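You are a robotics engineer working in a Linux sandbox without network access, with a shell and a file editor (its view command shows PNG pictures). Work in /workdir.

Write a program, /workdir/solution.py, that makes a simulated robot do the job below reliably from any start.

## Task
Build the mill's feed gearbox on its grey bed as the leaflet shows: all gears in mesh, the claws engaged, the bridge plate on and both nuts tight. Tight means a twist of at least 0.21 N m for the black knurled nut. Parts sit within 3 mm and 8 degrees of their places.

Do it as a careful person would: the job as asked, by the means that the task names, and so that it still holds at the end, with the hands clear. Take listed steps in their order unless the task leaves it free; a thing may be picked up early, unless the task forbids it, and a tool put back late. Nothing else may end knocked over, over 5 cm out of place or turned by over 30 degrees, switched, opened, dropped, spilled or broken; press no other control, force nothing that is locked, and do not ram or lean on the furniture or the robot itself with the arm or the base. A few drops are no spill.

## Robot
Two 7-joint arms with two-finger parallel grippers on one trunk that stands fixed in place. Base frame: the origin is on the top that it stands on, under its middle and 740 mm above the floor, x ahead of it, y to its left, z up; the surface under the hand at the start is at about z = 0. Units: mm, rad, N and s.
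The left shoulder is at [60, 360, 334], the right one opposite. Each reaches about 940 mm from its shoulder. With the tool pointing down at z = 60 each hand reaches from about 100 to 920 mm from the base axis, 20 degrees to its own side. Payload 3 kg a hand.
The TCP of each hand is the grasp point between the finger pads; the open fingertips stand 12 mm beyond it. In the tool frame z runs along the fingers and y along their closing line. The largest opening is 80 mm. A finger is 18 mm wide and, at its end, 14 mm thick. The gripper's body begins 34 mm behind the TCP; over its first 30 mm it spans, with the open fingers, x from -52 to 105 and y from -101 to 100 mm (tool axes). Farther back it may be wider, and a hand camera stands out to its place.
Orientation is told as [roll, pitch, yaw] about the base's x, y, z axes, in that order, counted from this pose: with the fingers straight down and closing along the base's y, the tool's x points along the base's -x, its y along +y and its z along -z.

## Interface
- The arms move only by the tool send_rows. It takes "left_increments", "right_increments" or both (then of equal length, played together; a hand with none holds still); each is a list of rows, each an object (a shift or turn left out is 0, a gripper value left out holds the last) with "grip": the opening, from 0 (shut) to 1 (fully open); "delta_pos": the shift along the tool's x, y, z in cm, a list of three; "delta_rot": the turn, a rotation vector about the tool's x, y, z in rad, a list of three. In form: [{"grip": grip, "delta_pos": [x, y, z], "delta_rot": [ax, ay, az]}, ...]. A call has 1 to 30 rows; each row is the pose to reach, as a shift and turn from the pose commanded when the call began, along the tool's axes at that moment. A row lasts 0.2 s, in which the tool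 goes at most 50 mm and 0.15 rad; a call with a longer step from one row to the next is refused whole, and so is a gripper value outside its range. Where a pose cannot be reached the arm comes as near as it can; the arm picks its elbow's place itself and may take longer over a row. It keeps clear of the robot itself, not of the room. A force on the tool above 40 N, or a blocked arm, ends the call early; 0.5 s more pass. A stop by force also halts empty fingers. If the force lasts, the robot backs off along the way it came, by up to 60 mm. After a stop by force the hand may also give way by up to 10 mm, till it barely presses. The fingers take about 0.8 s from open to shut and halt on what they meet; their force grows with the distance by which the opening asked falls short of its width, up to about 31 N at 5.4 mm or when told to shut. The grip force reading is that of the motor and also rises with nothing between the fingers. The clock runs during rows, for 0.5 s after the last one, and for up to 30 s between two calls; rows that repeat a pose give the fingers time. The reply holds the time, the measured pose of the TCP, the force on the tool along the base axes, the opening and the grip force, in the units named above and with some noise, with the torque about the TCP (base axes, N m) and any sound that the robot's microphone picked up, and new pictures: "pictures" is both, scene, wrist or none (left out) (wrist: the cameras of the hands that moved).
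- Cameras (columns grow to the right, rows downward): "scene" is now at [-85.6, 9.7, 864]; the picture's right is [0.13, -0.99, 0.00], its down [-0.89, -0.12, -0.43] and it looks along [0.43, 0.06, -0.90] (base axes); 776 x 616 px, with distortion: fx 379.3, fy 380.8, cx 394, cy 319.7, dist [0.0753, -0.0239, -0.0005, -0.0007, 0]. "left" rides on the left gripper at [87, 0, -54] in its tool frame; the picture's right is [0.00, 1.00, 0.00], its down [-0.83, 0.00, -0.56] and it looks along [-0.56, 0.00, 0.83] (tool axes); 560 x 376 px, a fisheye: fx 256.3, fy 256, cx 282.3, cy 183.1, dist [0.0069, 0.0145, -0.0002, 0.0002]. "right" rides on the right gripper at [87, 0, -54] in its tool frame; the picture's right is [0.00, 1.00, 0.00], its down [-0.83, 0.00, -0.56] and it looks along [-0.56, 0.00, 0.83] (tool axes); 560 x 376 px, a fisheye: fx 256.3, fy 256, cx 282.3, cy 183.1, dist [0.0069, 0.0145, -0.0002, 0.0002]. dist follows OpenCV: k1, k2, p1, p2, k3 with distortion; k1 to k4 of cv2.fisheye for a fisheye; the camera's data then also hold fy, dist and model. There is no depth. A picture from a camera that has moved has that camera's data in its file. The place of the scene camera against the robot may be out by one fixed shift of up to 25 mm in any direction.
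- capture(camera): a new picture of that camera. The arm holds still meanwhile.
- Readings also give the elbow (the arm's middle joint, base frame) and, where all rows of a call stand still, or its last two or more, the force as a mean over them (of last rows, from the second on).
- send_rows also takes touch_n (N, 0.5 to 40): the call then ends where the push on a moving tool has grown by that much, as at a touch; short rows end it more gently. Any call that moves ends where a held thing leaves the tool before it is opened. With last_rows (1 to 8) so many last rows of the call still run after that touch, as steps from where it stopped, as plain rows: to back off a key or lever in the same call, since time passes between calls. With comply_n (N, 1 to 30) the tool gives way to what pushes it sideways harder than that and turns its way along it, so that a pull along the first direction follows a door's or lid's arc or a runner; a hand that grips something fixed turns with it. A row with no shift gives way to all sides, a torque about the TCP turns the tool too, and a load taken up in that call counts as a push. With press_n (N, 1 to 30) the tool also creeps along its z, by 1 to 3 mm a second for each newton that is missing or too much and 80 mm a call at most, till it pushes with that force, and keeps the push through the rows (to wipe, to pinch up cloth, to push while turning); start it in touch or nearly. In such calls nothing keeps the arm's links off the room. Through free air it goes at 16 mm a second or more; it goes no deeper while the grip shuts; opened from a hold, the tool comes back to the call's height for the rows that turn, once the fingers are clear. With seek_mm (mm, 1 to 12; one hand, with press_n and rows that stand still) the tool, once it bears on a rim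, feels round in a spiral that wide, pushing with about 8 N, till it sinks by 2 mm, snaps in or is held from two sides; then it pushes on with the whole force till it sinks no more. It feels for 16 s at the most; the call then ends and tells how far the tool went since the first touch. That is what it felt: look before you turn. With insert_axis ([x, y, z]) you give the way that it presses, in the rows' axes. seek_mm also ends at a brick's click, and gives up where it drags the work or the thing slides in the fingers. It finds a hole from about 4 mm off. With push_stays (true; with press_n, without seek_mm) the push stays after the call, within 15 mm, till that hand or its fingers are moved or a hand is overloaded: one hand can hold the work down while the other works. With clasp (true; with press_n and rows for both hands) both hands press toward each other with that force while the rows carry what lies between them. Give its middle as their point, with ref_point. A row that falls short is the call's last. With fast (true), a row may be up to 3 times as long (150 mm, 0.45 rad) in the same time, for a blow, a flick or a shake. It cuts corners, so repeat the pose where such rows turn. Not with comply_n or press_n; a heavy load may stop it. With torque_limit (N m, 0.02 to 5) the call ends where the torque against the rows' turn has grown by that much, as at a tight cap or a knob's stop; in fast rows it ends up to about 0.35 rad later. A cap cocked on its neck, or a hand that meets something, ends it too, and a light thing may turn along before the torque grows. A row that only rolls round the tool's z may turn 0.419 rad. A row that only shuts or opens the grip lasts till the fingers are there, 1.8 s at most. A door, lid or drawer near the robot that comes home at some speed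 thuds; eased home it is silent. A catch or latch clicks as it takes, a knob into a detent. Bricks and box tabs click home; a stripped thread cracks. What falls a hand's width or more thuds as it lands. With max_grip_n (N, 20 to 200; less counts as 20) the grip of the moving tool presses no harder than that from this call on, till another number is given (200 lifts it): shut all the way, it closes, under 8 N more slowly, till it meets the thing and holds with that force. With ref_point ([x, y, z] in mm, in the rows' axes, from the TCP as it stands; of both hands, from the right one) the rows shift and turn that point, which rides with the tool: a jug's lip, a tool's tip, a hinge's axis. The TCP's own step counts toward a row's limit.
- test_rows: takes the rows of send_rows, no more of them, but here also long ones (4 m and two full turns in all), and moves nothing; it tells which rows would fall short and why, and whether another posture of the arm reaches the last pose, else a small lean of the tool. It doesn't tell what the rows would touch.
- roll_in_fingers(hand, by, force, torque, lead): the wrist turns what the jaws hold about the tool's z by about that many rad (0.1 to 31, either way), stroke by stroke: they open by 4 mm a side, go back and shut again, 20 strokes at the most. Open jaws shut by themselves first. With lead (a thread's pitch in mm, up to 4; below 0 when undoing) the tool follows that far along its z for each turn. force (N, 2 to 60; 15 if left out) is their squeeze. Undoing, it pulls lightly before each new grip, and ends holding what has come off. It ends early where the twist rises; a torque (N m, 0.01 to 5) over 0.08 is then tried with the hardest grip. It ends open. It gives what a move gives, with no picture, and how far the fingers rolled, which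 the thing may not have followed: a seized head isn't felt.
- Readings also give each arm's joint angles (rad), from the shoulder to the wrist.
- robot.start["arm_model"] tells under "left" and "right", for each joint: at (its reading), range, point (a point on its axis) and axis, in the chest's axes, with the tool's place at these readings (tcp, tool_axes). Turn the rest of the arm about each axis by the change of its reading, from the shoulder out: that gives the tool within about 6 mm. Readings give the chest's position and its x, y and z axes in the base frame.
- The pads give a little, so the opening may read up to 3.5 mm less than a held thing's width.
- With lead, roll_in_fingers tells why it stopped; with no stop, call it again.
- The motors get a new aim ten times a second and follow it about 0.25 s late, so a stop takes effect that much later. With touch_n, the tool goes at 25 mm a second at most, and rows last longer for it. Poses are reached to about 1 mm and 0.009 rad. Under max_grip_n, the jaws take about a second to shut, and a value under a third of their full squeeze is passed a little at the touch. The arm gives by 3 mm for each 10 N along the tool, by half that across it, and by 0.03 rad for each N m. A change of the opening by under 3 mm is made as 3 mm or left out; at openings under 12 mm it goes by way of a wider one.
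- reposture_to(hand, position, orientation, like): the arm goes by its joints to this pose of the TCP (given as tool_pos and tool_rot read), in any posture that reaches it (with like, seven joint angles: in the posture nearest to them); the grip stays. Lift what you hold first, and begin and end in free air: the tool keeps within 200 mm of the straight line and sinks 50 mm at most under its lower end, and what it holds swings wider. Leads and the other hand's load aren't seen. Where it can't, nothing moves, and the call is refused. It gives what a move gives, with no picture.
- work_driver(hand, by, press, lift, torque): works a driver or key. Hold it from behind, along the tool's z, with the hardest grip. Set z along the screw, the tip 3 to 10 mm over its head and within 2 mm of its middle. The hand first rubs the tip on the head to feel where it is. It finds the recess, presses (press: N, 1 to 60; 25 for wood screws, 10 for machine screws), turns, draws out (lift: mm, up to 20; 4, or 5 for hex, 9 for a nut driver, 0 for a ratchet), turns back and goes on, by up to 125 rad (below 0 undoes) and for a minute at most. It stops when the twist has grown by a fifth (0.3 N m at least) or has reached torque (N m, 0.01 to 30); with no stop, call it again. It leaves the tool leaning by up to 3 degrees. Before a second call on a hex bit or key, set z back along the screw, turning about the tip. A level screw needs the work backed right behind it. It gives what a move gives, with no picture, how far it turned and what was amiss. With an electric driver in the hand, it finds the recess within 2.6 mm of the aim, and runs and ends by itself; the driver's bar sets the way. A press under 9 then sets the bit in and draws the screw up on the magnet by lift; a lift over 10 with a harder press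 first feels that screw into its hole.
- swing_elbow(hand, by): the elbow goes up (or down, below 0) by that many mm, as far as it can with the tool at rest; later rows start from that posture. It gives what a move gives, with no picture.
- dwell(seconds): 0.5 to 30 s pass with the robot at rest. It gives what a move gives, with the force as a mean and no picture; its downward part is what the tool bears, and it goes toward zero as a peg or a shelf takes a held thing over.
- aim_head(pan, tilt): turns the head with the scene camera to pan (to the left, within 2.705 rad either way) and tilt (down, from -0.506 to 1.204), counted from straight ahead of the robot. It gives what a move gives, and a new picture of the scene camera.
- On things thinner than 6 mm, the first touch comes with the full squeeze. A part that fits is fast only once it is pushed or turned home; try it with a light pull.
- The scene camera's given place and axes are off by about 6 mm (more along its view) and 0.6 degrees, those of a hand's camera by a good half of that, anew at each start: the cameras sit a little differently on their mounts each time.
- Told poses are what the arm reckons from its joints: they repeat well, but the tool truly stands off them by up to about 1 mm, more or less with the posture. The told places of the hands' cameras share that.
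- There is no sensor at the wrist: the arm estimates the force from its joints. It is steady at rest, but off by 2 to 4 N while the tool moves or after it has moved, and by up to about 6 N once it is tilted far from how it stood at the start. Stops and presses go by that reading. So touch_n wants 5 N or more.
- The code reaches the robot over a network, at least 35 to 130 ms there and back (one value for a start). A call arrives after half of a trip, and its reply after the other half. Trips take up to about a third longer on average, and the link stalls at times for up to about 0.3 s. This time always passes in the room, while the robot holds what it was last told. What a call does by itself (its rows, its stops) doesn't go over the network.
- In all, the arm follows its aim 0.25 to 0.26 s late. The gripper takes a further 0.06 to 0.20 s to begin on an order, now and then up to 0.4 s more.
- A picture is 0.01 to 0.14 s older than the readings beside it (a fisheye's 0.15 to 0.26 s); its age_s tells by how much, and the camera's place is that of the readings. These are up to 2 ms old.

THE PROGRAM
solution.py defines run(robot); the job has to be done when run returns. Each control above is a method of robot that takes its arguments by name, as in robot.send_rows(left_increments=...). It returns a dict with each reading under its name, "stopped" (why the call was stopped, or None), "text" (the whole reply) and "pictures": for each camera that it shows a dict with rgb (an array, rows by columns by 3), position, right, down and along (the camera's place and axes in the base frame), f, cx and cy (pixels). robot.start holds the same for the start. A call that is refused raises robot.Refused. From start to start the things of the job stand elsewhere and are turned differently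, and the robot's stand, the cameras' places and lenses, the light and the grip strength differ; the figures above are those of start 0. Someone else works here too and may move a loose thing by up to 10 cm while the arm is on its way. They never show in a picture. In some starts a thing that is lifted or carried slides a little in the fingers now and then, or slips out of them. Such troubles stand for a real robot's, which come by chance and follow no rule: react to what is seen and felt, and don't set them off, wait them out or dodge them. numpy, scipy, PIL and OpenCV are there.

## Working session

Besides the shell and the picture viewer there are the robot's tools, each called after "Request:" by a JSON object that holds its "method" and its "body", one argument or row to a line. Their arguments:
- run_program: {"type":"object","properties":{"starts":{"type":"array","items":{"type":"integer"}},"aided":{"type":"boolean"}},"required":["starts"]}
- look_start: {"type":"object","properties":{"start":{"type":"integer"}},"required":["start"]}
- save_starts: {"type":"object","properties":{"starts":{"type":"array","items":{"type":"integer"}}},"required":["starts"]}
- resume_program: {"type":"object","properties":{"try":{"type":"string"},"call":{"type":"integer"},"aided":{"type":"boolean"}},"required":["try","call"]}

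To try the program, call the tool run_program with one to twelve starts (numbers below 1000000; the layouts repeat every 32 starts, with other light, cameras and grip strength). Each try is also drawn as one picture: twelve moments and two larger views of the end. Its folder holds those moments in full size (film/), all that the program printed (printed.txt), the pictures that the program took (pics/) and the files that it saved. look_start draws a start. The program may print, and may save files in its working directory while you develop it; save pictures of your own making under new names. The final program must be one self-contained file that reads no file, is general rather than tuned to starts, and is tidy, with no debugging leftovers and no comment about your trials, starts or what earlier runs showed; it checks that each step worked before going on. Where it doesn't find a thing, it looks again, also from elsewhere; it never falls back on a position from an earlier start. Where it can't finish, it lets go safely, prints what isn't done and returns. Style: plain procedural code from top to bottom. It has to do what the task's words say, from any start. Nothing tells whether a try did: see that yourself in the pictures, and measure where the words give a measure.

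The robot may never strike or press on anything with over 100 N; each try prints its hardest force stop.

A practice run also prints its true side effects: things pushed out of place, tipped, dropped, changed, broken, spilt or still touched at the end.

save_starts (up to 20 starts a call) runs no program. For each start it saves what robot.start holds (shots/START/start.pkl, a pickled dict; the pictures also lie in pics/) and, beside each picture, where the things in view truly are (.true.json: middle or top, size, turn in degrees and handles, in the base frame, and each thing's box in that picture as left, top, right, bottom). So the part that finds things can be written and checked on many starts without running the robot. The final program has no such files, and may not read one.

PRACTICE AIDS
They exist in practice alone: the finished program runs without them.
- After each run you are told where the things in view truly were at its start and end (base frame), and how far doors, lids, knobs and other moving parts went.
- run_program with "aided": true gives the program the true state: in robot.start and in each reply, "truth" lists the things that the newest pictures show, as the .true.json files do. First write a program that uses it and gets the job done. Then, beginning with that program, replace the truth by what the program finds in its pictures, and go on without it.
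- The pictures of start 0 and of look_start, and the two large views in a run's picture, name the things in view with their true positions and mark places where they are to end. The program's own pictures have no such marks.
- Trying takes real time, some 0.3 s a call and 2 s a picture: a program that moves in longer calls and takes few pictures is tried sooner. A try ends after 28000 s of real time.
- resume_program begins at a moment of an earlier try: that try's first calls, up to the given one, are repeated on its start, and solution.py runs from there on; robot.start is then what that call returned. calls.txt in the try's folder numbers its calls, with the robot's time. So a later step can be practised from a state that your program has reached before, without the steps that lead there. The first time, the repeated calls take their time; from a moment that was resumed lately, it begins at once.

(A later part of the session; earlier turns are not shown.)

Request:
{"method": "run_program", "body": {
  "starts": [228,229,230,231,232,233,234,235,236,237,238,239]
}}

```text
start 228: the program ran to its end; ended at 1681 s after 1088 calls; force stops 0; side effects: none; picture: runs/074_start228/film.png
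truly, at the start (base frame, mm): steel axle middle [183.0, 246.0, 44.0], turned -79.0 degrees; flanged bush middle [420.0, 184.0, 24.0], turned 118.0 degrees; steel axle middle [191.0, 207.0, 44.0], turned -79.0 degrees; flanged bush middle [258.0, 154.0, 24.0], turned -72.0 degrees; steel axle middle [198.0, 168.0, 44.0], turned -79.0 degrees; flanged bush middle [431.0, -178.0, 24.0], turned 34.0 degrees; black gear middle [231.0, -307.0, 21.0], turned 16.0 degrees; steel gear middle [324.0, -283.0, 12.0], turned 37.0 degrees; brass gear middle [456.0, -259.0, 12.0], turned -166.0 degrees; short spacer middle [412.0, -434.0, 12.0], turned 166.0 degrees; cream gear middle [78.0, -182.0, 9.0], turned 93.0 degrees; blue pillar middle [433.0, 124.0, 24.0], turned -81.0 degrees; blue pillar middle [492.0, 161.0, 24.0], turned 50.0 degrees; bridge plate middle [340.0, -57.0, 5.0], turned -92.0 degrees; black knurled nut middle [346.0, 176.0, 9.0], turned 113.0 degrees; black knurled nut middle [138.0, -52.0, 9.0], turned -129.0 degrees
truly, at the end (base frame, mm): steel axle middle [267.0, -95.0, 43.0], turned -6.0 degrees; steel axle middle [267.0, -42.0, 43.0], turned -101.0 degrees; steel axle middle [267.0, 10.0, 43.0], turned -109.0 degrees; black gear middle [267.0, 10.0, 45.0], turned -153.0 degrees; steel gear middle [267.0, -42.0, 36.0], turned -8.0 degrees; brass gear middle [266.0, -42.0, 54.0], turned -115.0 degrees; cream gear middle [267.0, -95.0, 56.0], turned 107.0 degrees; blue pillar middle [267.0, 58.0, 44.0], turned -65.0 degrees; blue pillar middle [267.0, -158.0, 44.0], turned -11.0 degrees; bridge plate middle [267.0, -50.0, 72.0], turned -90.0 degrees; black knurled nut middle [267.0, 58.0, 86.0], turned 112.0 degrees; black knurled nut middle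 [267.0, -157.0, 86.0], turned -147.0 degrees; gearbox leaflet middle [640.0, -80.0, 133.0], turned -92.0 degrees; axle stand middle [191.0, 206.0, 10.0], turned -79.0 degrees
The gearbox is built.

start 229: the program ran to its end; ended at 2050 s after 1375 calls; force stops 2, the hardest at 40 N; side effects: none; picture: runs/074_start229/film.png
truly, at the start (base frame, mm): steel axle middle [291.0, 241.0, 44.0], turned -113.0 degrees; flanged bush middle [504.0, 44.0, 24.0], turned -7.0 degrees; steel axle middle [275.0, 204.0, 44.0], turned -113.0 degrees; flanged bush middle [406.0, 245.0, 24.0], turned 73.0 degrees; steel axle middle [260.0, 167.0, 44.0], turned -113.0 degrees; flanged bush middle [367.0, 381.0, 24.0], turned 87.0 degrees; black gear middle [417.0, -128.0, 21.0], turned -88.0 degrees; steel gear middle [168.0, -223.0, 12.0], turned -153.0 degrees; brass gear middle [196.0, -340.0, 12.0], turned -21.0 degrees; short spacer middle [517.0, -331.0, 12.0], turned -153.0 degrees; cream gear middle [316.0, -363.0, 9.0], turned -74.0 degrees; blue pillar middle [89.0, -22.0, 24.0], turned -93.0 degrees; blue pillar middle [143.0, 197.0, 24.0], turned -84.0 degrees; bridge plate middle [341.0, -51.0, 5.0], turned -89.0 degrees; black knurled nut middle [301.0, -248.0, 9.0], turned -93.0 degrees; black knurled nut middle [184.0, 9.0, 9.0], turned -93.0 degrees
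truly, at the end (base frame, mm): steel axle middle [267.0, -95.0, 43.0], turned -32.0 degrees; steel axle middle [267.0, -42.0, 43.0], turned -101.0 degrees; steel axle middle [267.0, 10.0, 43.0], turned -98.0 degrees; black gear middle [267.0, 10.0, 45.0], turned -107.0 degrees; steel gear middle [268.0, -42.0, 36.0], turned -170.0 degrees; brass gear middle [267.0, -42.0, 54.0], turned 65.0 degrees; cream gear middle [268.0, -95.0, 56.0], turned -74.0 degrees; blue pillar middle [267.0, -158.0, 44.0], turned -3.0 degrees; blue pillar middle [267.0, 58.0, 44.0], turned -145.0 degrees; bridge plate middle [267.0, -50.0, 72.0], turned -90.0 degrees; black knurled nut middle [267.0, -157.0, 86.0], turned -73.0 degrees; black knurled nut middle [267.0, 58.0, 86.0], turned 176.0 degrees; gearbox leaflet middle [636.0, -84.0, 133.0], turned -91.0 degrees; axle stand middle [274.0, 201.0, 10.0], turned -113.0 degrees
The gearbox is built.

start 230: the program ran to its end; ended at 1549 s after 986 calls; force stops 1, the hardest at 40 N; side effects: none; picture: runs/074_start230/film.png
truly, at the start (base frame, mm): steel axle middle [213.0, 327.0, 44.0], turned -84.0 degrees; flanged bush middle [381.0, 418.0, 24.0], turned -73.0 degrees; steel axle middle [218.0, 287.0, 44.0], turned -84.0 degrees; flanged bush middle [475.0, 252.0, 24.0], turned -152.0 degrees; steel axle middle [222.0, 247.0, 44.0], turned -84.0 degrees; flanged bush middle [381.0, 293.0, 24.0], turned -146.0 degrees; black gear middle [186.0, -171.0, 21.0], turned -60.0 degrees; steel gear middle [327.0, -137.0, 12.0], turned 35.0 degrees; brass gear middle [254.0, -256.0, 12.0], turned 13.0 degrees; short spacer middle [180.0, -77.0, 12.0], turned 179.0 degrees; cream gear middle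 [447.0, -79.0, 9.0], turned 63.0 degrees; blue pillar middle [321.0, 311.0, 24.0], turned 147.0 degrees; blue pillar middle [111.0, 61.0, 24.0], turned -10.0 degrees; bridge plate middle [383.0, 108.0, 5.0], turned -88.0 degrees; black knurled nut middle [457.0, 105.0, 9.0], turned -160.0 degrees; black knurled nut middle [175.0, 25.0, 9.0], turned 112.0 degrees
truly, at the end (base frame, mm): steel axle middle [267.0, 58.0, 43.0], turned -147.0 degrees; steel axle middle [267.0, 5.0, 43.0], turned -34.0 degrees; steel axle middle [267.0, 110.0, 43.0], turned -99.0 degrees; black gear middle [267.0, 111.0, 45.0], turned -40.0 degrees; steel gear middle [267.0, 58.0, 36.0], turned 52.0 degrees; brass gear middle [267.0, 58.0, 54.0], turned 48.0 degrees; cream gear middle [267.0, 6.0, 56.0], turned 143.0 degrees; blue pillar middle [267.0, -58.0, 44.0], turned 132.0 degrees; blue pillar middle [267.0, 157.0, 44.0], turned -55.0 degrees; bridge plate middle [267.0, 50.0, 72.0], turned -90.0 degrees; black knurled nut middle [267.0, 158.0, 86.0], turned -12.0 degrees; black knurled nut middle [267.0, -57.0, 86.0], turned 86.0 degrees; axle stand middle [218.0, 286.0, 10.0], turned -84.0 degrees; gearbox leaflet middle [631.0, 47.0, 133.0], turned -89.0 degrees
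The gearbox is built.

start 231: the program ran to its end; ended at 1613 s after 1038 calls; force stops 0; side effects: none; picture: runs/074_start231/film.png
truly, at the start (base frame, mm): steel axle middle [55.0, 219.0, 44.0], turned -66.0 degrees; flanged bush middle [120.0, 68.0, 24.0], turned 8.0 degrees; steel axle middle [71.0, 182.0, 44.0], turned -66.0 degrees; flanged bush middle [281.0, 54.0, 24.0], turned -12.0 degrees; steel axle middle [88.0, 146.0, 44.0], turned -66.0 degrees; flanged bush middle [439.0, 152.0, 24.0], turned -69.0 degrees; black gear middle [445.0, -274.0, 21.0], turned 80.0 degrees; steel gear middle [236.0, -310.0, 12.0], turned -35.0 degrees; brass gear middle [119.0, -109.0, 12.0], turned -153.0 degrees; short spacer middle [432.0, -89.0, 12.0], turned 80.0 degrees; cream gear middle [396.0, -185.0, 9.0], turned -74.0 degrees; blue pillar middle [376.0, 243.0, 24.0], turned 96.0 degrees; blue pillar middle [253.0, 300.0, 24.0], turned 77.0 degrees; bridge plate middle [336.0, 31.0, 5.0], turned -92.0 degrees; black knurled nut middle [245.0, 250.0, 9.0], turned 119.0 degrees; black knurled nut middle [159.0, -210.0, 9.0], turned 159.0 degrees
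truly, at the end (base frame, mm): steel axle middle [217.0, -45.0, 43.0], turned 26.0 degrees; steel axle middle [217.0, 7.0, 43.0], turned -79.0 degrees; steel axle middle [217.0, 60.0, 43.0], turned -79.0 degrees; black gear middle [218.0, 61.0, 45.0], turned 127.0 degrees; steel gear middle [216.0, 8.0, 36.0], turned 133.0 degrees; brass gear middle [217.0, 8.0, 54.0], turned 127.0 degrees; cream gear middle [217.0, -45.0, 56.0], turned -30.0 degrees; blue pillar middle [217.0, 108.0, 44.0], turned 81.0 degrees; blue pillar middle [217.0, -107.0, 44.0], turned 32.0 degrees; bridge plate middle [217.0, 0.0, 72.0], turned -90.0 degrees; black knurled nut middle [217.0, 108.0, 86.0], turned 146.0 degrees; black knurled nut middle [217.0, -107.0, 86.0], turned -127.0 degrees; axle stand middle [72.0, 181.0, 10.0], turned -66.0 degrees; gearbox leaflet middle [587.0, 12.0, 133.0], turned -92.0 degrees
The gearbox is built.

start 232: the program ran to its end; ended at 1531 s after 952 calls; force stops 0; side effects: none; picture: runs/074_start232/film.png
truly, at the start (base frame, mm): steel axle middle [245.0, 212.0, 44.0], turned -74.0 degrees; flanged bush middle [407.0, 309.0, 24.0], turned 87.0 degrees; steel axle middle [256.0, 173.0, 44.0], turned -74.0 degrees; flanged bush middle [344.0, -40.0, 24.0], turned 12.0 degrees; steel axle middle [267.0, 135.0, 44.0], turned -74.0 degrees; flanged bush middle [348.0, 39.0, 24.0], turned -84.0 degrees; black gear middle [205.0, -295.0, 21.0], turned 140.0 degrees; steel gear middle [468.0, -334.0, 12.0], turned -59.0 degrees; brass gear middle [310.0, -295.0, 12.0], turned 65.0 degrees; short spacer middle [207.0, 12.0, 12.0], turned 64.0 degrees; cream gear middle [443.0, -211.0, 9.0], turned -52.0 degrees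; blue pillar middle [111.0, 93.0, 24.0], turned -34.0 degrees; blue pillar middle [426.0, 195.0, 24.0], turned 22.0 degrees; bridge plate middle [429.0, -13.0, 5.0], turned -101.0 degrees; black knurled nut middle [95.0, 9.0, 9.0], turned 117.0 degrees; black knurled nut middle [142.0, -92.0, 9.0], turned 92.0 degrees
truly, at the end (base frame, mm): steel axle middle [267.0, -95.0, 43.0], turned -134.0 degrees; steel axle middle [267.0, -43.0, 43.0], turned -88.0 degrees; steel axle middle [267.0, 10.0, 43.0], turned -74.0 degrees; black gear middle [266.0, 10.0, 45.0], turned -54.0 degrees; steel gear middle [267.0, -43.0, 36.0], turned -29.0 degrees; brass gear middle [267.0, -43.0, 54.0], turned 106.0 degrees; cream gear middle [267.0, -95.0, 56.0], turned -16.0 degrees; blue pillar middle [267.0, -158.0, 44.0], turned -34.0 degrees; blue pillar middle [267.0, 58.0, 44.0], turned 7.0 degrees; bridge plate middle [267.0, -50.0, 72.0], turned -90.0 degrees; black knurled nut middle [267.0, -157.0, 86.0], turned -142.0 degrees; black knurled nut middle [267.0, 58.0, 86.0], turned 74.0 degrees; axle stand middle [256.0, 172.0, 10.0], turned -74.0 degrees; gearbox leaflet middle [634.0, -39.0, 133.0], turned -87.0 degrees
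The gearbox is built.

start 233: the program ran to its end; ended at 1489 s after 973 calls; force stops 1, the hardest at 40 N; side effects: none; picture: runs/074_start233/film.png
truly, at the start (base frame, mm): steel axle middle [228.0, 281.0, 44.0], turned -105.0 degrees; flanged bush middle [110.0, 211.0, 24.0], turned 157.0 degrees; steel axle middle [218.0, 242.0, 44.0], turned -105.0 degrees; flanged bush middle [384.0, 292.0, 24.0], turned 147.0 degrees; steel axle middle [207.0, 204.0, 44.0], turned -105.0 degrees; flanged bush middle [364.0, 378.0, 24.0], turned 77.0 degrees; black gear middle [191.0, 102.0, 21.0], turned -172.0 degrees; steel gear middle [330.0, -199.0, 12.0], turned 98.0 degrees; brass gear middle [128.0, -217.0, 12.0], turned -163.0 degrees; short spacer middle [179.0, -45.0, 12.0], turned -112.0 degrees; cream gear middle [462.0, -221.0, 9.0], turned 5.0 degrees; blue pillar middle [541.0, 319.0, 24.0], turned 75.0 degrees; blue pillar middle [359.0, -77.0, 24.0], turned -32.0 degrees; bridge plate middle [460.0, 0.0, 5.0], turned -107.0 degrees; black knurled nut middle [364.0, 123.0, 9.0], turned -170.0 degrees; black knurled nut middle [360.0, 208.0, 9.0], turned -118.0 degrees
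truly, at the end (base frame, mm): steel axle middle [267.0, 5.0, 43.0], turned -11.0 degrees; steel axle middle [267.0, 57.0, 43.0], turned -129.0 degrees; steel axle middle [267.0, 110.0, 43.0], turned -90.0 degrees; black gear middle [267.0, 110.0, 45.0], turned -68.0 degrees; steel gear middle [267.0, 58.0, 36.0], turned -179.0 degrees; brass gear middle [267.0, 58.0, 54.0], turned 55.0 degrees; cream gear middle [267.0, 6.0, 56.0], turned 41.0 degrees; blue pillar middle [267.0, -58.0, 44.0], turned 45.0 degrees; blue pillar middle [267.0, 158.0, 44.0], turned -32.0 degrees; bridge plate middle [267.0, 50.0, 72.0], turned -90.0 degrees; black knurled nut middle [267.0, 157.0, 86.0], turned 161.0 degrees; black knurled nut middle [267.0, -58.0, 86.0], turned -31.0 degrees; axle stand middle [217.0, 241.0, 10.0], turned -105.0 degrees
The gearbox is built.

start 234: the program ran to its end; ended at 1509 s after 948 calls; force stops 0; side effects: none; picture: runs/074_start234/film.png
truly, at the start (base frame, mm): steel axle middle [267.0, 214.0, 44.0], turned -113.0 degrees; flanged bush middle [336.0, -23.0, 24.0], turned -61.0 degrees; steel axle middle [251.0, 178.0, 44.0], turned -113.0 degrees; flanged bush middle [168.0, 132.0, 24.0], turned 55.0 degrees; steel axle middle [235.0, 141.0, 44.0], turned -113.0 degrees; flanged bush middle [391.0, 185.0, 24.0], turned -151.0 degrees; black gear middle [115.0, -57.0, 21.0], turned -157.0 degrees; steel gear middle [295.0, -242.0, 12.0], turned -107.0 degrees; brass gear middle [478.0, -137.0, 12.0], turned 172.0 degrees; short spacer middle [407.0, -340.0, 12.0], turned -166.0 degrees; cream gear middle [442.0, -253.0, 9.0], turned -39.0 degrees; blue pillar middle [95.0, 53.0, 24.0], turned 177.0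 degrees; blue pillar middle [442.0, 184.0, 24.0], turned 101.0 degrees; bridge plate middle [402.0, -21.0, 5.0], turned -87.0 degrees; black knurled nut middle [419.0, 271.0, 9.0], turned 97.0 degrees; black knurled nut middle [481.0, -27.0, 9.0], turned -78.0 degrees
truly, at the end (base frame, mm): steel axle middle [267.0, -95.0, 43.0], turned -145.0 degrees; steel axle middle [267.0, -42.0, 43.0], turned -101.0 degrees; steel axle middle [267.0, 10.0, 43.0], turned -100.0 degrees; black gear middle [267.0, 10.0, 45.0], turned -84.0 degrees; steel gear middle [267.0, -42.0, 36.0], turned -41.0 degrees; brass gear middle [267.0, -42.0, 54.0], turned -42.0 degrees; cream gear middle [267.0, -94.0, 56.0], turned 6.0 degrees; blue pillar middle [267.0, -158.0, 44.0], turned -168.0 degrees; blue pillar middle [267.0, 57.0, 44.0], turned 72.0 degrees; bridge plate middle [267.0, -49.0, 72.0], turned -90.0 degrees; black knurled nut middle [267.0, 58.0, 86.0], turned 107.0 degrees; black knurled nut middle [267.0, -157.0, 86.0], turned -139.0 degrees; axle stand middle [251.0, 176.0, 10.0], turned -113.0 degrees; gearbox leaflet middle [627.0, -32.0, 133.0], turned -88.0 degrees
The gearbox is built.

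start 235: the program ran to its end; ended at 1541 s after 1014 calls; force stops 0; side effects: none; picture: runs/074_start235/film.png
truly, at the start (base frame, mm): black gear middle [402.0, -66.0, 21.0], turned -20.0 degrees; steel gear middle [315.0, -170.0, 12.0], turned 32.0 degrees; cream gear middle [461.0, -216.0, 9.0], turned -66.0 degrees; blue pillar middle [311.0, 308.0, 24.0], turned -9.0 degrees; blue pillar middle [321.0, -45.0, 24.0], turned 158.0 degrees; bridge plate middle [375.0, 117.0, 5.0], turned -98.0 degrees; black knurled nut middle [297.0, 247.0, 9.0], turned -130.0 degrees; black knurled nut middle [439.0, 138.0, 9.0], turned 88.0 degrees; gearbox leaflet middle [587.0, 173.0, 133.0], turned -96.0 degrees; axle stand middle [231.0, 308.0, 10.0], turned -93.0 degrees
truly, at the end (base frame, mm): steel axle middle [267.0, 5.0, 43.0], turned -48.0 degrees; flanged bush middle [267.0, 5.0, 44.0], turned -11.0 degrees; steel axle middle [267.0, 58.0, 43.0], turned -151.0 degrees; steel axle middle [267.0, 110.0, 43.0], turned -107.0 degrees; flanged bush middle [267.0, 110.0, 44.0], turned 138.0 degrees; black gear middle [267.0, 111.0, 45.0], turned 15.0 degrees; steel gear middle [267.0, 58.0, 36.0], turned 62.0 degrees; brass gear middle [268.0, 58.0, 54.0], turned -67.0 degrees; cream gear middle [267.0, 5.0, 56.0], turned -36.0 degrees; blue pillar middle [267.0, 158.0, 44.0], turned 37.0 degrees; blue pillar middle [267.0, -57.0, 44.0], turned 113.0 degrees; bridge plate middle [268.0, 51.0, 72.0], turned -90.0 degrees; black knurled nut middle [267.0, -58.0, 86.0], turned 125.0 degrees; black knurled nut middle [267.0, 157.0, 86.0], turned -152.0 degrees; axle stand middle [231.0, 307.0, 10.0], turned -93.0 degrees; bridge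 clamp middle [237.0, 815.0, 10.0], turned -85.0 degrees
The gearbox is built.

start 236: the program ran to its end; ended at 2129 s after 1442 calls; force stops 0; side effects: none; picture: runs/074_start236/film.png
truly, at the start (base frame, mm): steel axle middle [263.0, 579.0, 44.0], turned -104.0 degrees; flanged bush middle [94.0, 543.0, 24.0], turned -107.0 degrees; steel axle middle [253.0, 540.0, 44.0], turned -104.0 degrees; flanged bush middle [458.0, 340.0, 24.0], turned 85.0 degrees; steel axle middle [244.0, 501.0, 44.0], turned -104.0 degrees; flanged bush middle [348.0, 641.0, 24.0], turned 150.0 degrees; black gear middle [397.0, -76.0, 21.0], turned -34.0 degrees; steel gear middle [276.0, 10.0, 12.0], turned 14.0 degrees; short spacer middle [184.0, 289.0, 12.0], turned 140.0 degrees; cream gear middle [388.0, 18.0, 9.0], turned 17.0 degrees; blue pillar middle [215.0, 377.0, 24.0], turned 112.0 degrees; blue pillar middle [341.0, 460.0, 24.0], turned 9.0 degrees; bridge plate middle [392.0, 287.0, 5.0], turned 91.0 degrees; black knurled nut middle [432.0, 484.0, 9.0], turned -70.0 degrees; black knurled nut middle [177.0, 59.0, 9.0], turned 3.0 degrees; gearbox leaflet middle [607.0, 188.0, 133.0], turned -91.0 degrees
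truly, at the end (base frame, mm): steel axle middle [267.0, 310.0, 43.0], turned 168.0 degrees; steel axle middle [267.0, 258.0, 43.0], turned 147.0 degrees; steel axle middle [267.0, 205.0, 43.0], turned 168.0 degrees; black gear middle [267.0, 311.0, 45.0], turned -40.0 degrees; steel gear middle [267.0, 258.0, 36.0], turned 13.0 degrees; brass gear middle [267.0, 258.0, 54.0], turned 27.0 degrees; cream gear middle [267.0, 206.0, 56.0], turned 31.0 degrees; bridge plate middle [267.0, 250.0, 72.0], turned -90.0 degrees; black knurled nut middle [267.0, 142.0, 86.0], turned 136.0 degrees; black knurled nut middle [267.0, 357.0, 86.0], turned -83.0 degrees; handwheel leaflet middle [631.0, -430.0, 133.0], turned -90.0 degrees; gearbox leaflet middle [607.0, 188.0, 133.0], turned -91.0 degrees; graduated dial middle [252.0, -200.0, 10.0], turned -90.0 degrees; red handwheel middle [402.0, -240.0, 34.0], turned -90.0 degrees; brass washer middle [402.0, -380.0, 3.0], turned -90.0 degrees
The gearbox is built.

start 237: the program ran to its end; ended at 1563 s after 989 calls; force stops 0; side effects: none; picture: runs/074_start237/film.png
truly, at the start (base frame, mm): steel axle middle [127.0, 25.0, 44.0], turned -89.0 degrees; flanged bush middle [124.0, 151.0, 24.0], turned 63.0 degrees; steel axle middle [128.0, -15.0, 44.0], turned -89.0 degrees; flanged bush middle [162.0, 101.0, 24.0], turned 50.0 degrees; steel axle middle [129.0, -55.0, 44.0], turned -89.0 degrees; flanged bush middle [178.0, 178.0, 24.0], turned 109.0 degrees; black gear middle [346.0, -308.0, 21.0], turned 125.0 degrees; steel gear middle [208.0, -398.0, 12.0], turned -99.0 degrees; brass gear middle [473.0, -487.0, 12.0], turned 62.0 degrees; short spacer middle [464.0, -124.0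, 12.0], turned 50.0 degrees; cream gear middle [457.0, -353.0, 9.0], turned 153.0 degrees; blue pillar middle [238.0, -5.0, 24.0], turned 109.0 degrees; blue pillar middle [335.0, 31.0, 24.0], turned 177.0 degrees; bridge plate middle [398.0, -59.0, 5.0], turned -89.0 degrees; black knurled nut middle [389.0, 192.0, 9.0], turned -47.0 degrees; black knurled nut middle [139.0, -133.0, 9.0], turned -87.0 degrees
truly, at the end (base frame, mm): steel axle middle [267.0, -142.0, 43.0], turned -79.0 degrees; steel axle middle [267.0, -195.0, 43.0], turned -43.0 degrees; steel axle middle [267.0, -90.0, 43.0], turned -121.0 degrees; black gear middle [267.0, -90.0, 45.0], turned 78.0 degrees; steel gear middle [267.0, -142.0, 36.0], turned 58.0 degrees; brass gear middle [267.0, -142.0, 54.0], turned 167.0 degrees; cream gear middle [267.0, -195.0, 56.0], turned -178.0 degrees; blue pillar middle [267.0, -257.0, 44.0], turned 94.0 degrees; blue pillar middle [267.0, -42.0, 44.0], turned -168.0 degrees; bridge plate middle [267.0, -150.0, 72.0], turned -90.0 degrees; black knurled nut middle [267.0, -42.0, 86.0], turned -34.0 degrees; black knurled nut middle [267.0, -257.0, 86.0], turned -104.0 degrees; gearbox leaflet middle [630.0, -165.0, 133.0], turned -90.0 degrees; axle stand middle [128.0, -14.0, 10.0], turned -89.0 degrees; black collar middle [242.0, -690.0, 6.0], turned -90.0 degrees
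The gearbox is built.

start 238: the program ran to its end; ended at 1573 s after 986 calls; force stops 0; side effects: none; picture: runs/074_start238/film.png
truly, at the start (base frame, mm): steel axle middle [293.0, 345.0, 44.0], turned -93.0 degrees; flanged bush middle [368.0, 74.0, 24.0], turned -49.0 degrees; steel axle middle [291.0, 305.0, 44.0], turned -93.0 degrees; flanged bush middle [448.0, 356.0, 24.0], turned 70.0 degrees; steel axle middle [289.0, 265.0, 44.0], turned -93.0 degrees; flanged bush middle [220.0, 404.0, 24.0], turned -120.0 degrees; black gear middle [494.0, -154.0, 21.0], turned 98.0 degrees; steel gear middle [391.0, -35.0, 12.0], turned 142.0 degrees; brass gear middle [311.0, -206.0, 12.0], turned 19.0 degrees; short spacer middle [304.0, -323.0, 12.0], turned 20.0 degrees; cream gear middle [224.0, -196.0, 9.0], turned -173.0 degrees; blue pillar middle [132.0, 220.0, 24.0], turned -31.0 degrees; blue pillar middle [494.0, 71.0, 24.0], turned 150.0 degrees; bridge plate middle [88.0, 60.0, 5.0], turned -91.0 degrees; black knurled nut middle [356.0, 193.0, 9.0], turned 27.0 degrees; black knurled nut middle [422.0, -144.0, 9.0], turned -126.0 degrees
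truly, at the end (base frame, mm): steel axle middle [267.0, 5.0, 43.0], turned -138.0 degrees; steel axle middle [267.0, 58.0, 43.0], turned -124.0 degrees; steel axle middle [267.0, 110.0, 43.0], turned -107.0 degrees; black gear middle [267.0, 110.0, 45.0], turned 174.0 degrees; steel gear middle [267.0, 58.0, 36.0], turned -120.0 degrees; brass gear middle [267.0, 58.0, 54.0], turned 106.0 degrees; cream gear middle [267.0, 4.0, 56.0], turned -143.0 degrees; blue pillar middle [267.0, -57.0, 44.0], turned -16.0 degrees; blue pillar middle [267.0, 158.0, 44.0], turned -105.0 degrees; bridge plate middle [267.0, 50.0, 72.0], turned -90.0 degrees; black knurled nut middle [267.0, -57.0, 86.0], turned 10.0 degrees; black knurled nut middle [267.0, 158.0, 86.0], turned -67.0 degrees; axle stand middle [290.0, 303.0, 10.0], turned -93.0 degrees; gearbox leaflet middle [640.0, 25.0, 133.0], turned -88.0 degrees; graduated dial middle [252.0, -400.0, 10.0], turned -90.0 degrees
The gearbox is built.

start 239: the program ran to its end; ended at 2073 s after 1355 calls; force stops 0; side effects: none; picture: runs/074_start239/film.png
truly, at the start (base frame, mm): steel axle middle [239.0, 295.0, 44.0], turned -95.0 degrees; flanged bush middle [302.0, 293.0, 24.0], turned -47.0 degrees; steel axle middle [235.0, 255.0, 44.0], turned -95.0 degrees; flanged bush middle [135.0, 255.0, 24.0], turned 64.0 degrees; steel axle middle [232.0, 215.0, 44.0], turned -95.0 degrees; flanged bush middle [387.0, 371.0, 24.0], turned 110.0 degrees; black gear middle [475.0, 5.0, 21.0], turned -35.0 degrees; steel gear middle [173.0, 91.0, 12.0], turned 105.0 degrees; brass gear middle [267.0, -366.0, 12.0], turned 134.0 degrees; short spacer middle [422.0, -79.0, 12.0], turned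 14.0 degrees; cream gear middle [159.0, -172.0, 9.0], turned -44.0 degrees; blue pillar middle [462.0, 169.0, 24.0], turned 149.0 degrees; blue pillar middle [406.0, 35.0, 24.0], turned 57.0 degrees; bridge plate middle [470.0, 251.0, 5.0], turned 0.0 degrees; black knurled nut middle [402.0, 146.0, 9.0], turned 157.0 degrees; black knurled nut middle [392.0, -173.0, 9.0], turned -139.0 degrees
truly, at the end (base frame, mm): steel axle middle [267.0, -45.0, 43.0], turned -35.0 degrees; steel axle middle [267.0, 8.0, 43.0], turned -110.0 degrees; steel axle middle [267.0, 60.0, 43.0], turned -80.0 degrees; black gear middle [267.0, 60.0, 45.0], turned 26.0 degrees; steel gear middle [266.0, 8.0, 36.0], turned -135.0 degrees; brass gear middle [267.0, 8.0, 54.0], turned 123.0 degrees; cream gear middle [267.0, -45.0, 56.0], turned -14.0 degrees; blue pillar middle [267.0, 107.0, 44.0], turned 119.0 degrees; blue pillar middle [267.0, -108.0, 44.0], turned 59.0 degrees; bridge plate middle [267.0, 0.0, 72.0], turned -90.0 degrees; black knurled nut middle [267.0, -108.0, 86.0], turned 167.0 degrees; black knurled nut middle [267.0, 107.0, 86.0], turned -165.0 degrees; axle stand middle [235.0, 254.0, 10.0], turned -95.0 degrees
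The gearbox is built.
```

```bash
cd /workdir && ls runs/074_start228 runs/074_start228/film && cat runs/074_start228/printed.txt && head -5 runs/074_start228/calls.txt && tail -25 runs/074_start228/calls.txt | cut -c1-300; cat tmp/tq.py
```

```text
runs/074_start228:
calls.txt
film
film.png
pics
printed.txt
solution.py

runs/074_start228/film:
00_0s.png
01_44s.png
02_90s.png
03_164s.png
04_250s.png
05_382s.png
06_617s.png
07_761s.png
08_941s.png
09_1156s.png
10_1426s.png
11_1681s.png
The gearbox is built.
1 3.6 s reposture_to
2 5.1 s reposture_to
3 6.0 s send_rows
4 7.7 s reposture_to
5 8.6 s send_rows
1064 1652.8 s send_rows
1065 1653.5 s send_rows
1066 1654.3 s send_rows
1067 1655.1 s send_rows
1068 1655.9 s send_rows
1069 1656.6 s send_rows
1070 1657.4 s send_rows
1071 1658.2 s send_rows
1072 1659.0 s send_rows
1073 1659.8 s send_rows
1074 1660.5 s send_rows
1075 1662.1 s send_rows
1076 1663.1 s send_rows
1077 1664.1 s send_rows
1078 1664.8 s send_rows
1079 1668.8 s reposture_to
1080 1669.7 s send_rows
1081 1671.9 s reposture_to
1082 1673.6 s send_rows
1083 1675.9 s reposture_to
1084 1676.0 s test_rows
1085 1677.5 s send_rows
1086 1679.2 s send_rows
1087 1680.6 s send_rows
1088 1681.4 s send_rows
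import re,glob,numpy as np
for f in sorted(glob.glob('/workdir/runs/067_*/log.txt')):
    txt=open(f).read()
    out=[]
    for blk in txt.split('run down')[1:]:
        T=[(int(m[1]),float(m[2]),np.array(m[3].split(),float)) for m in re.finditer(r'tighten (\d+) grip ([\d.]+) torque \[[^\]]*\] \[([^\]]*)\]',blk)]
        if len(T)<2: continue
        free=T[0][2][:len(T[0][2])//2].mean()
        y=T[-1][2]; a=np.arange(len(y))*.09
        A=np.c_[np.ones_like(a),np.sin(12*a),np.cos(12*a),np.sin(24*a),np.cos(24*a)]
        c=np.linalg.lstsq(A,y,rcond=None)[0]
        out.append('grip %.0f n %d free %.2f mean %.2f peak %.2f res %.2f'%(T[-1][1],len(y),free,y.mean()-free,(A@c).max()-free,np.std(y-A@c)))
    print(f[14:26],' | '.join(out))
```

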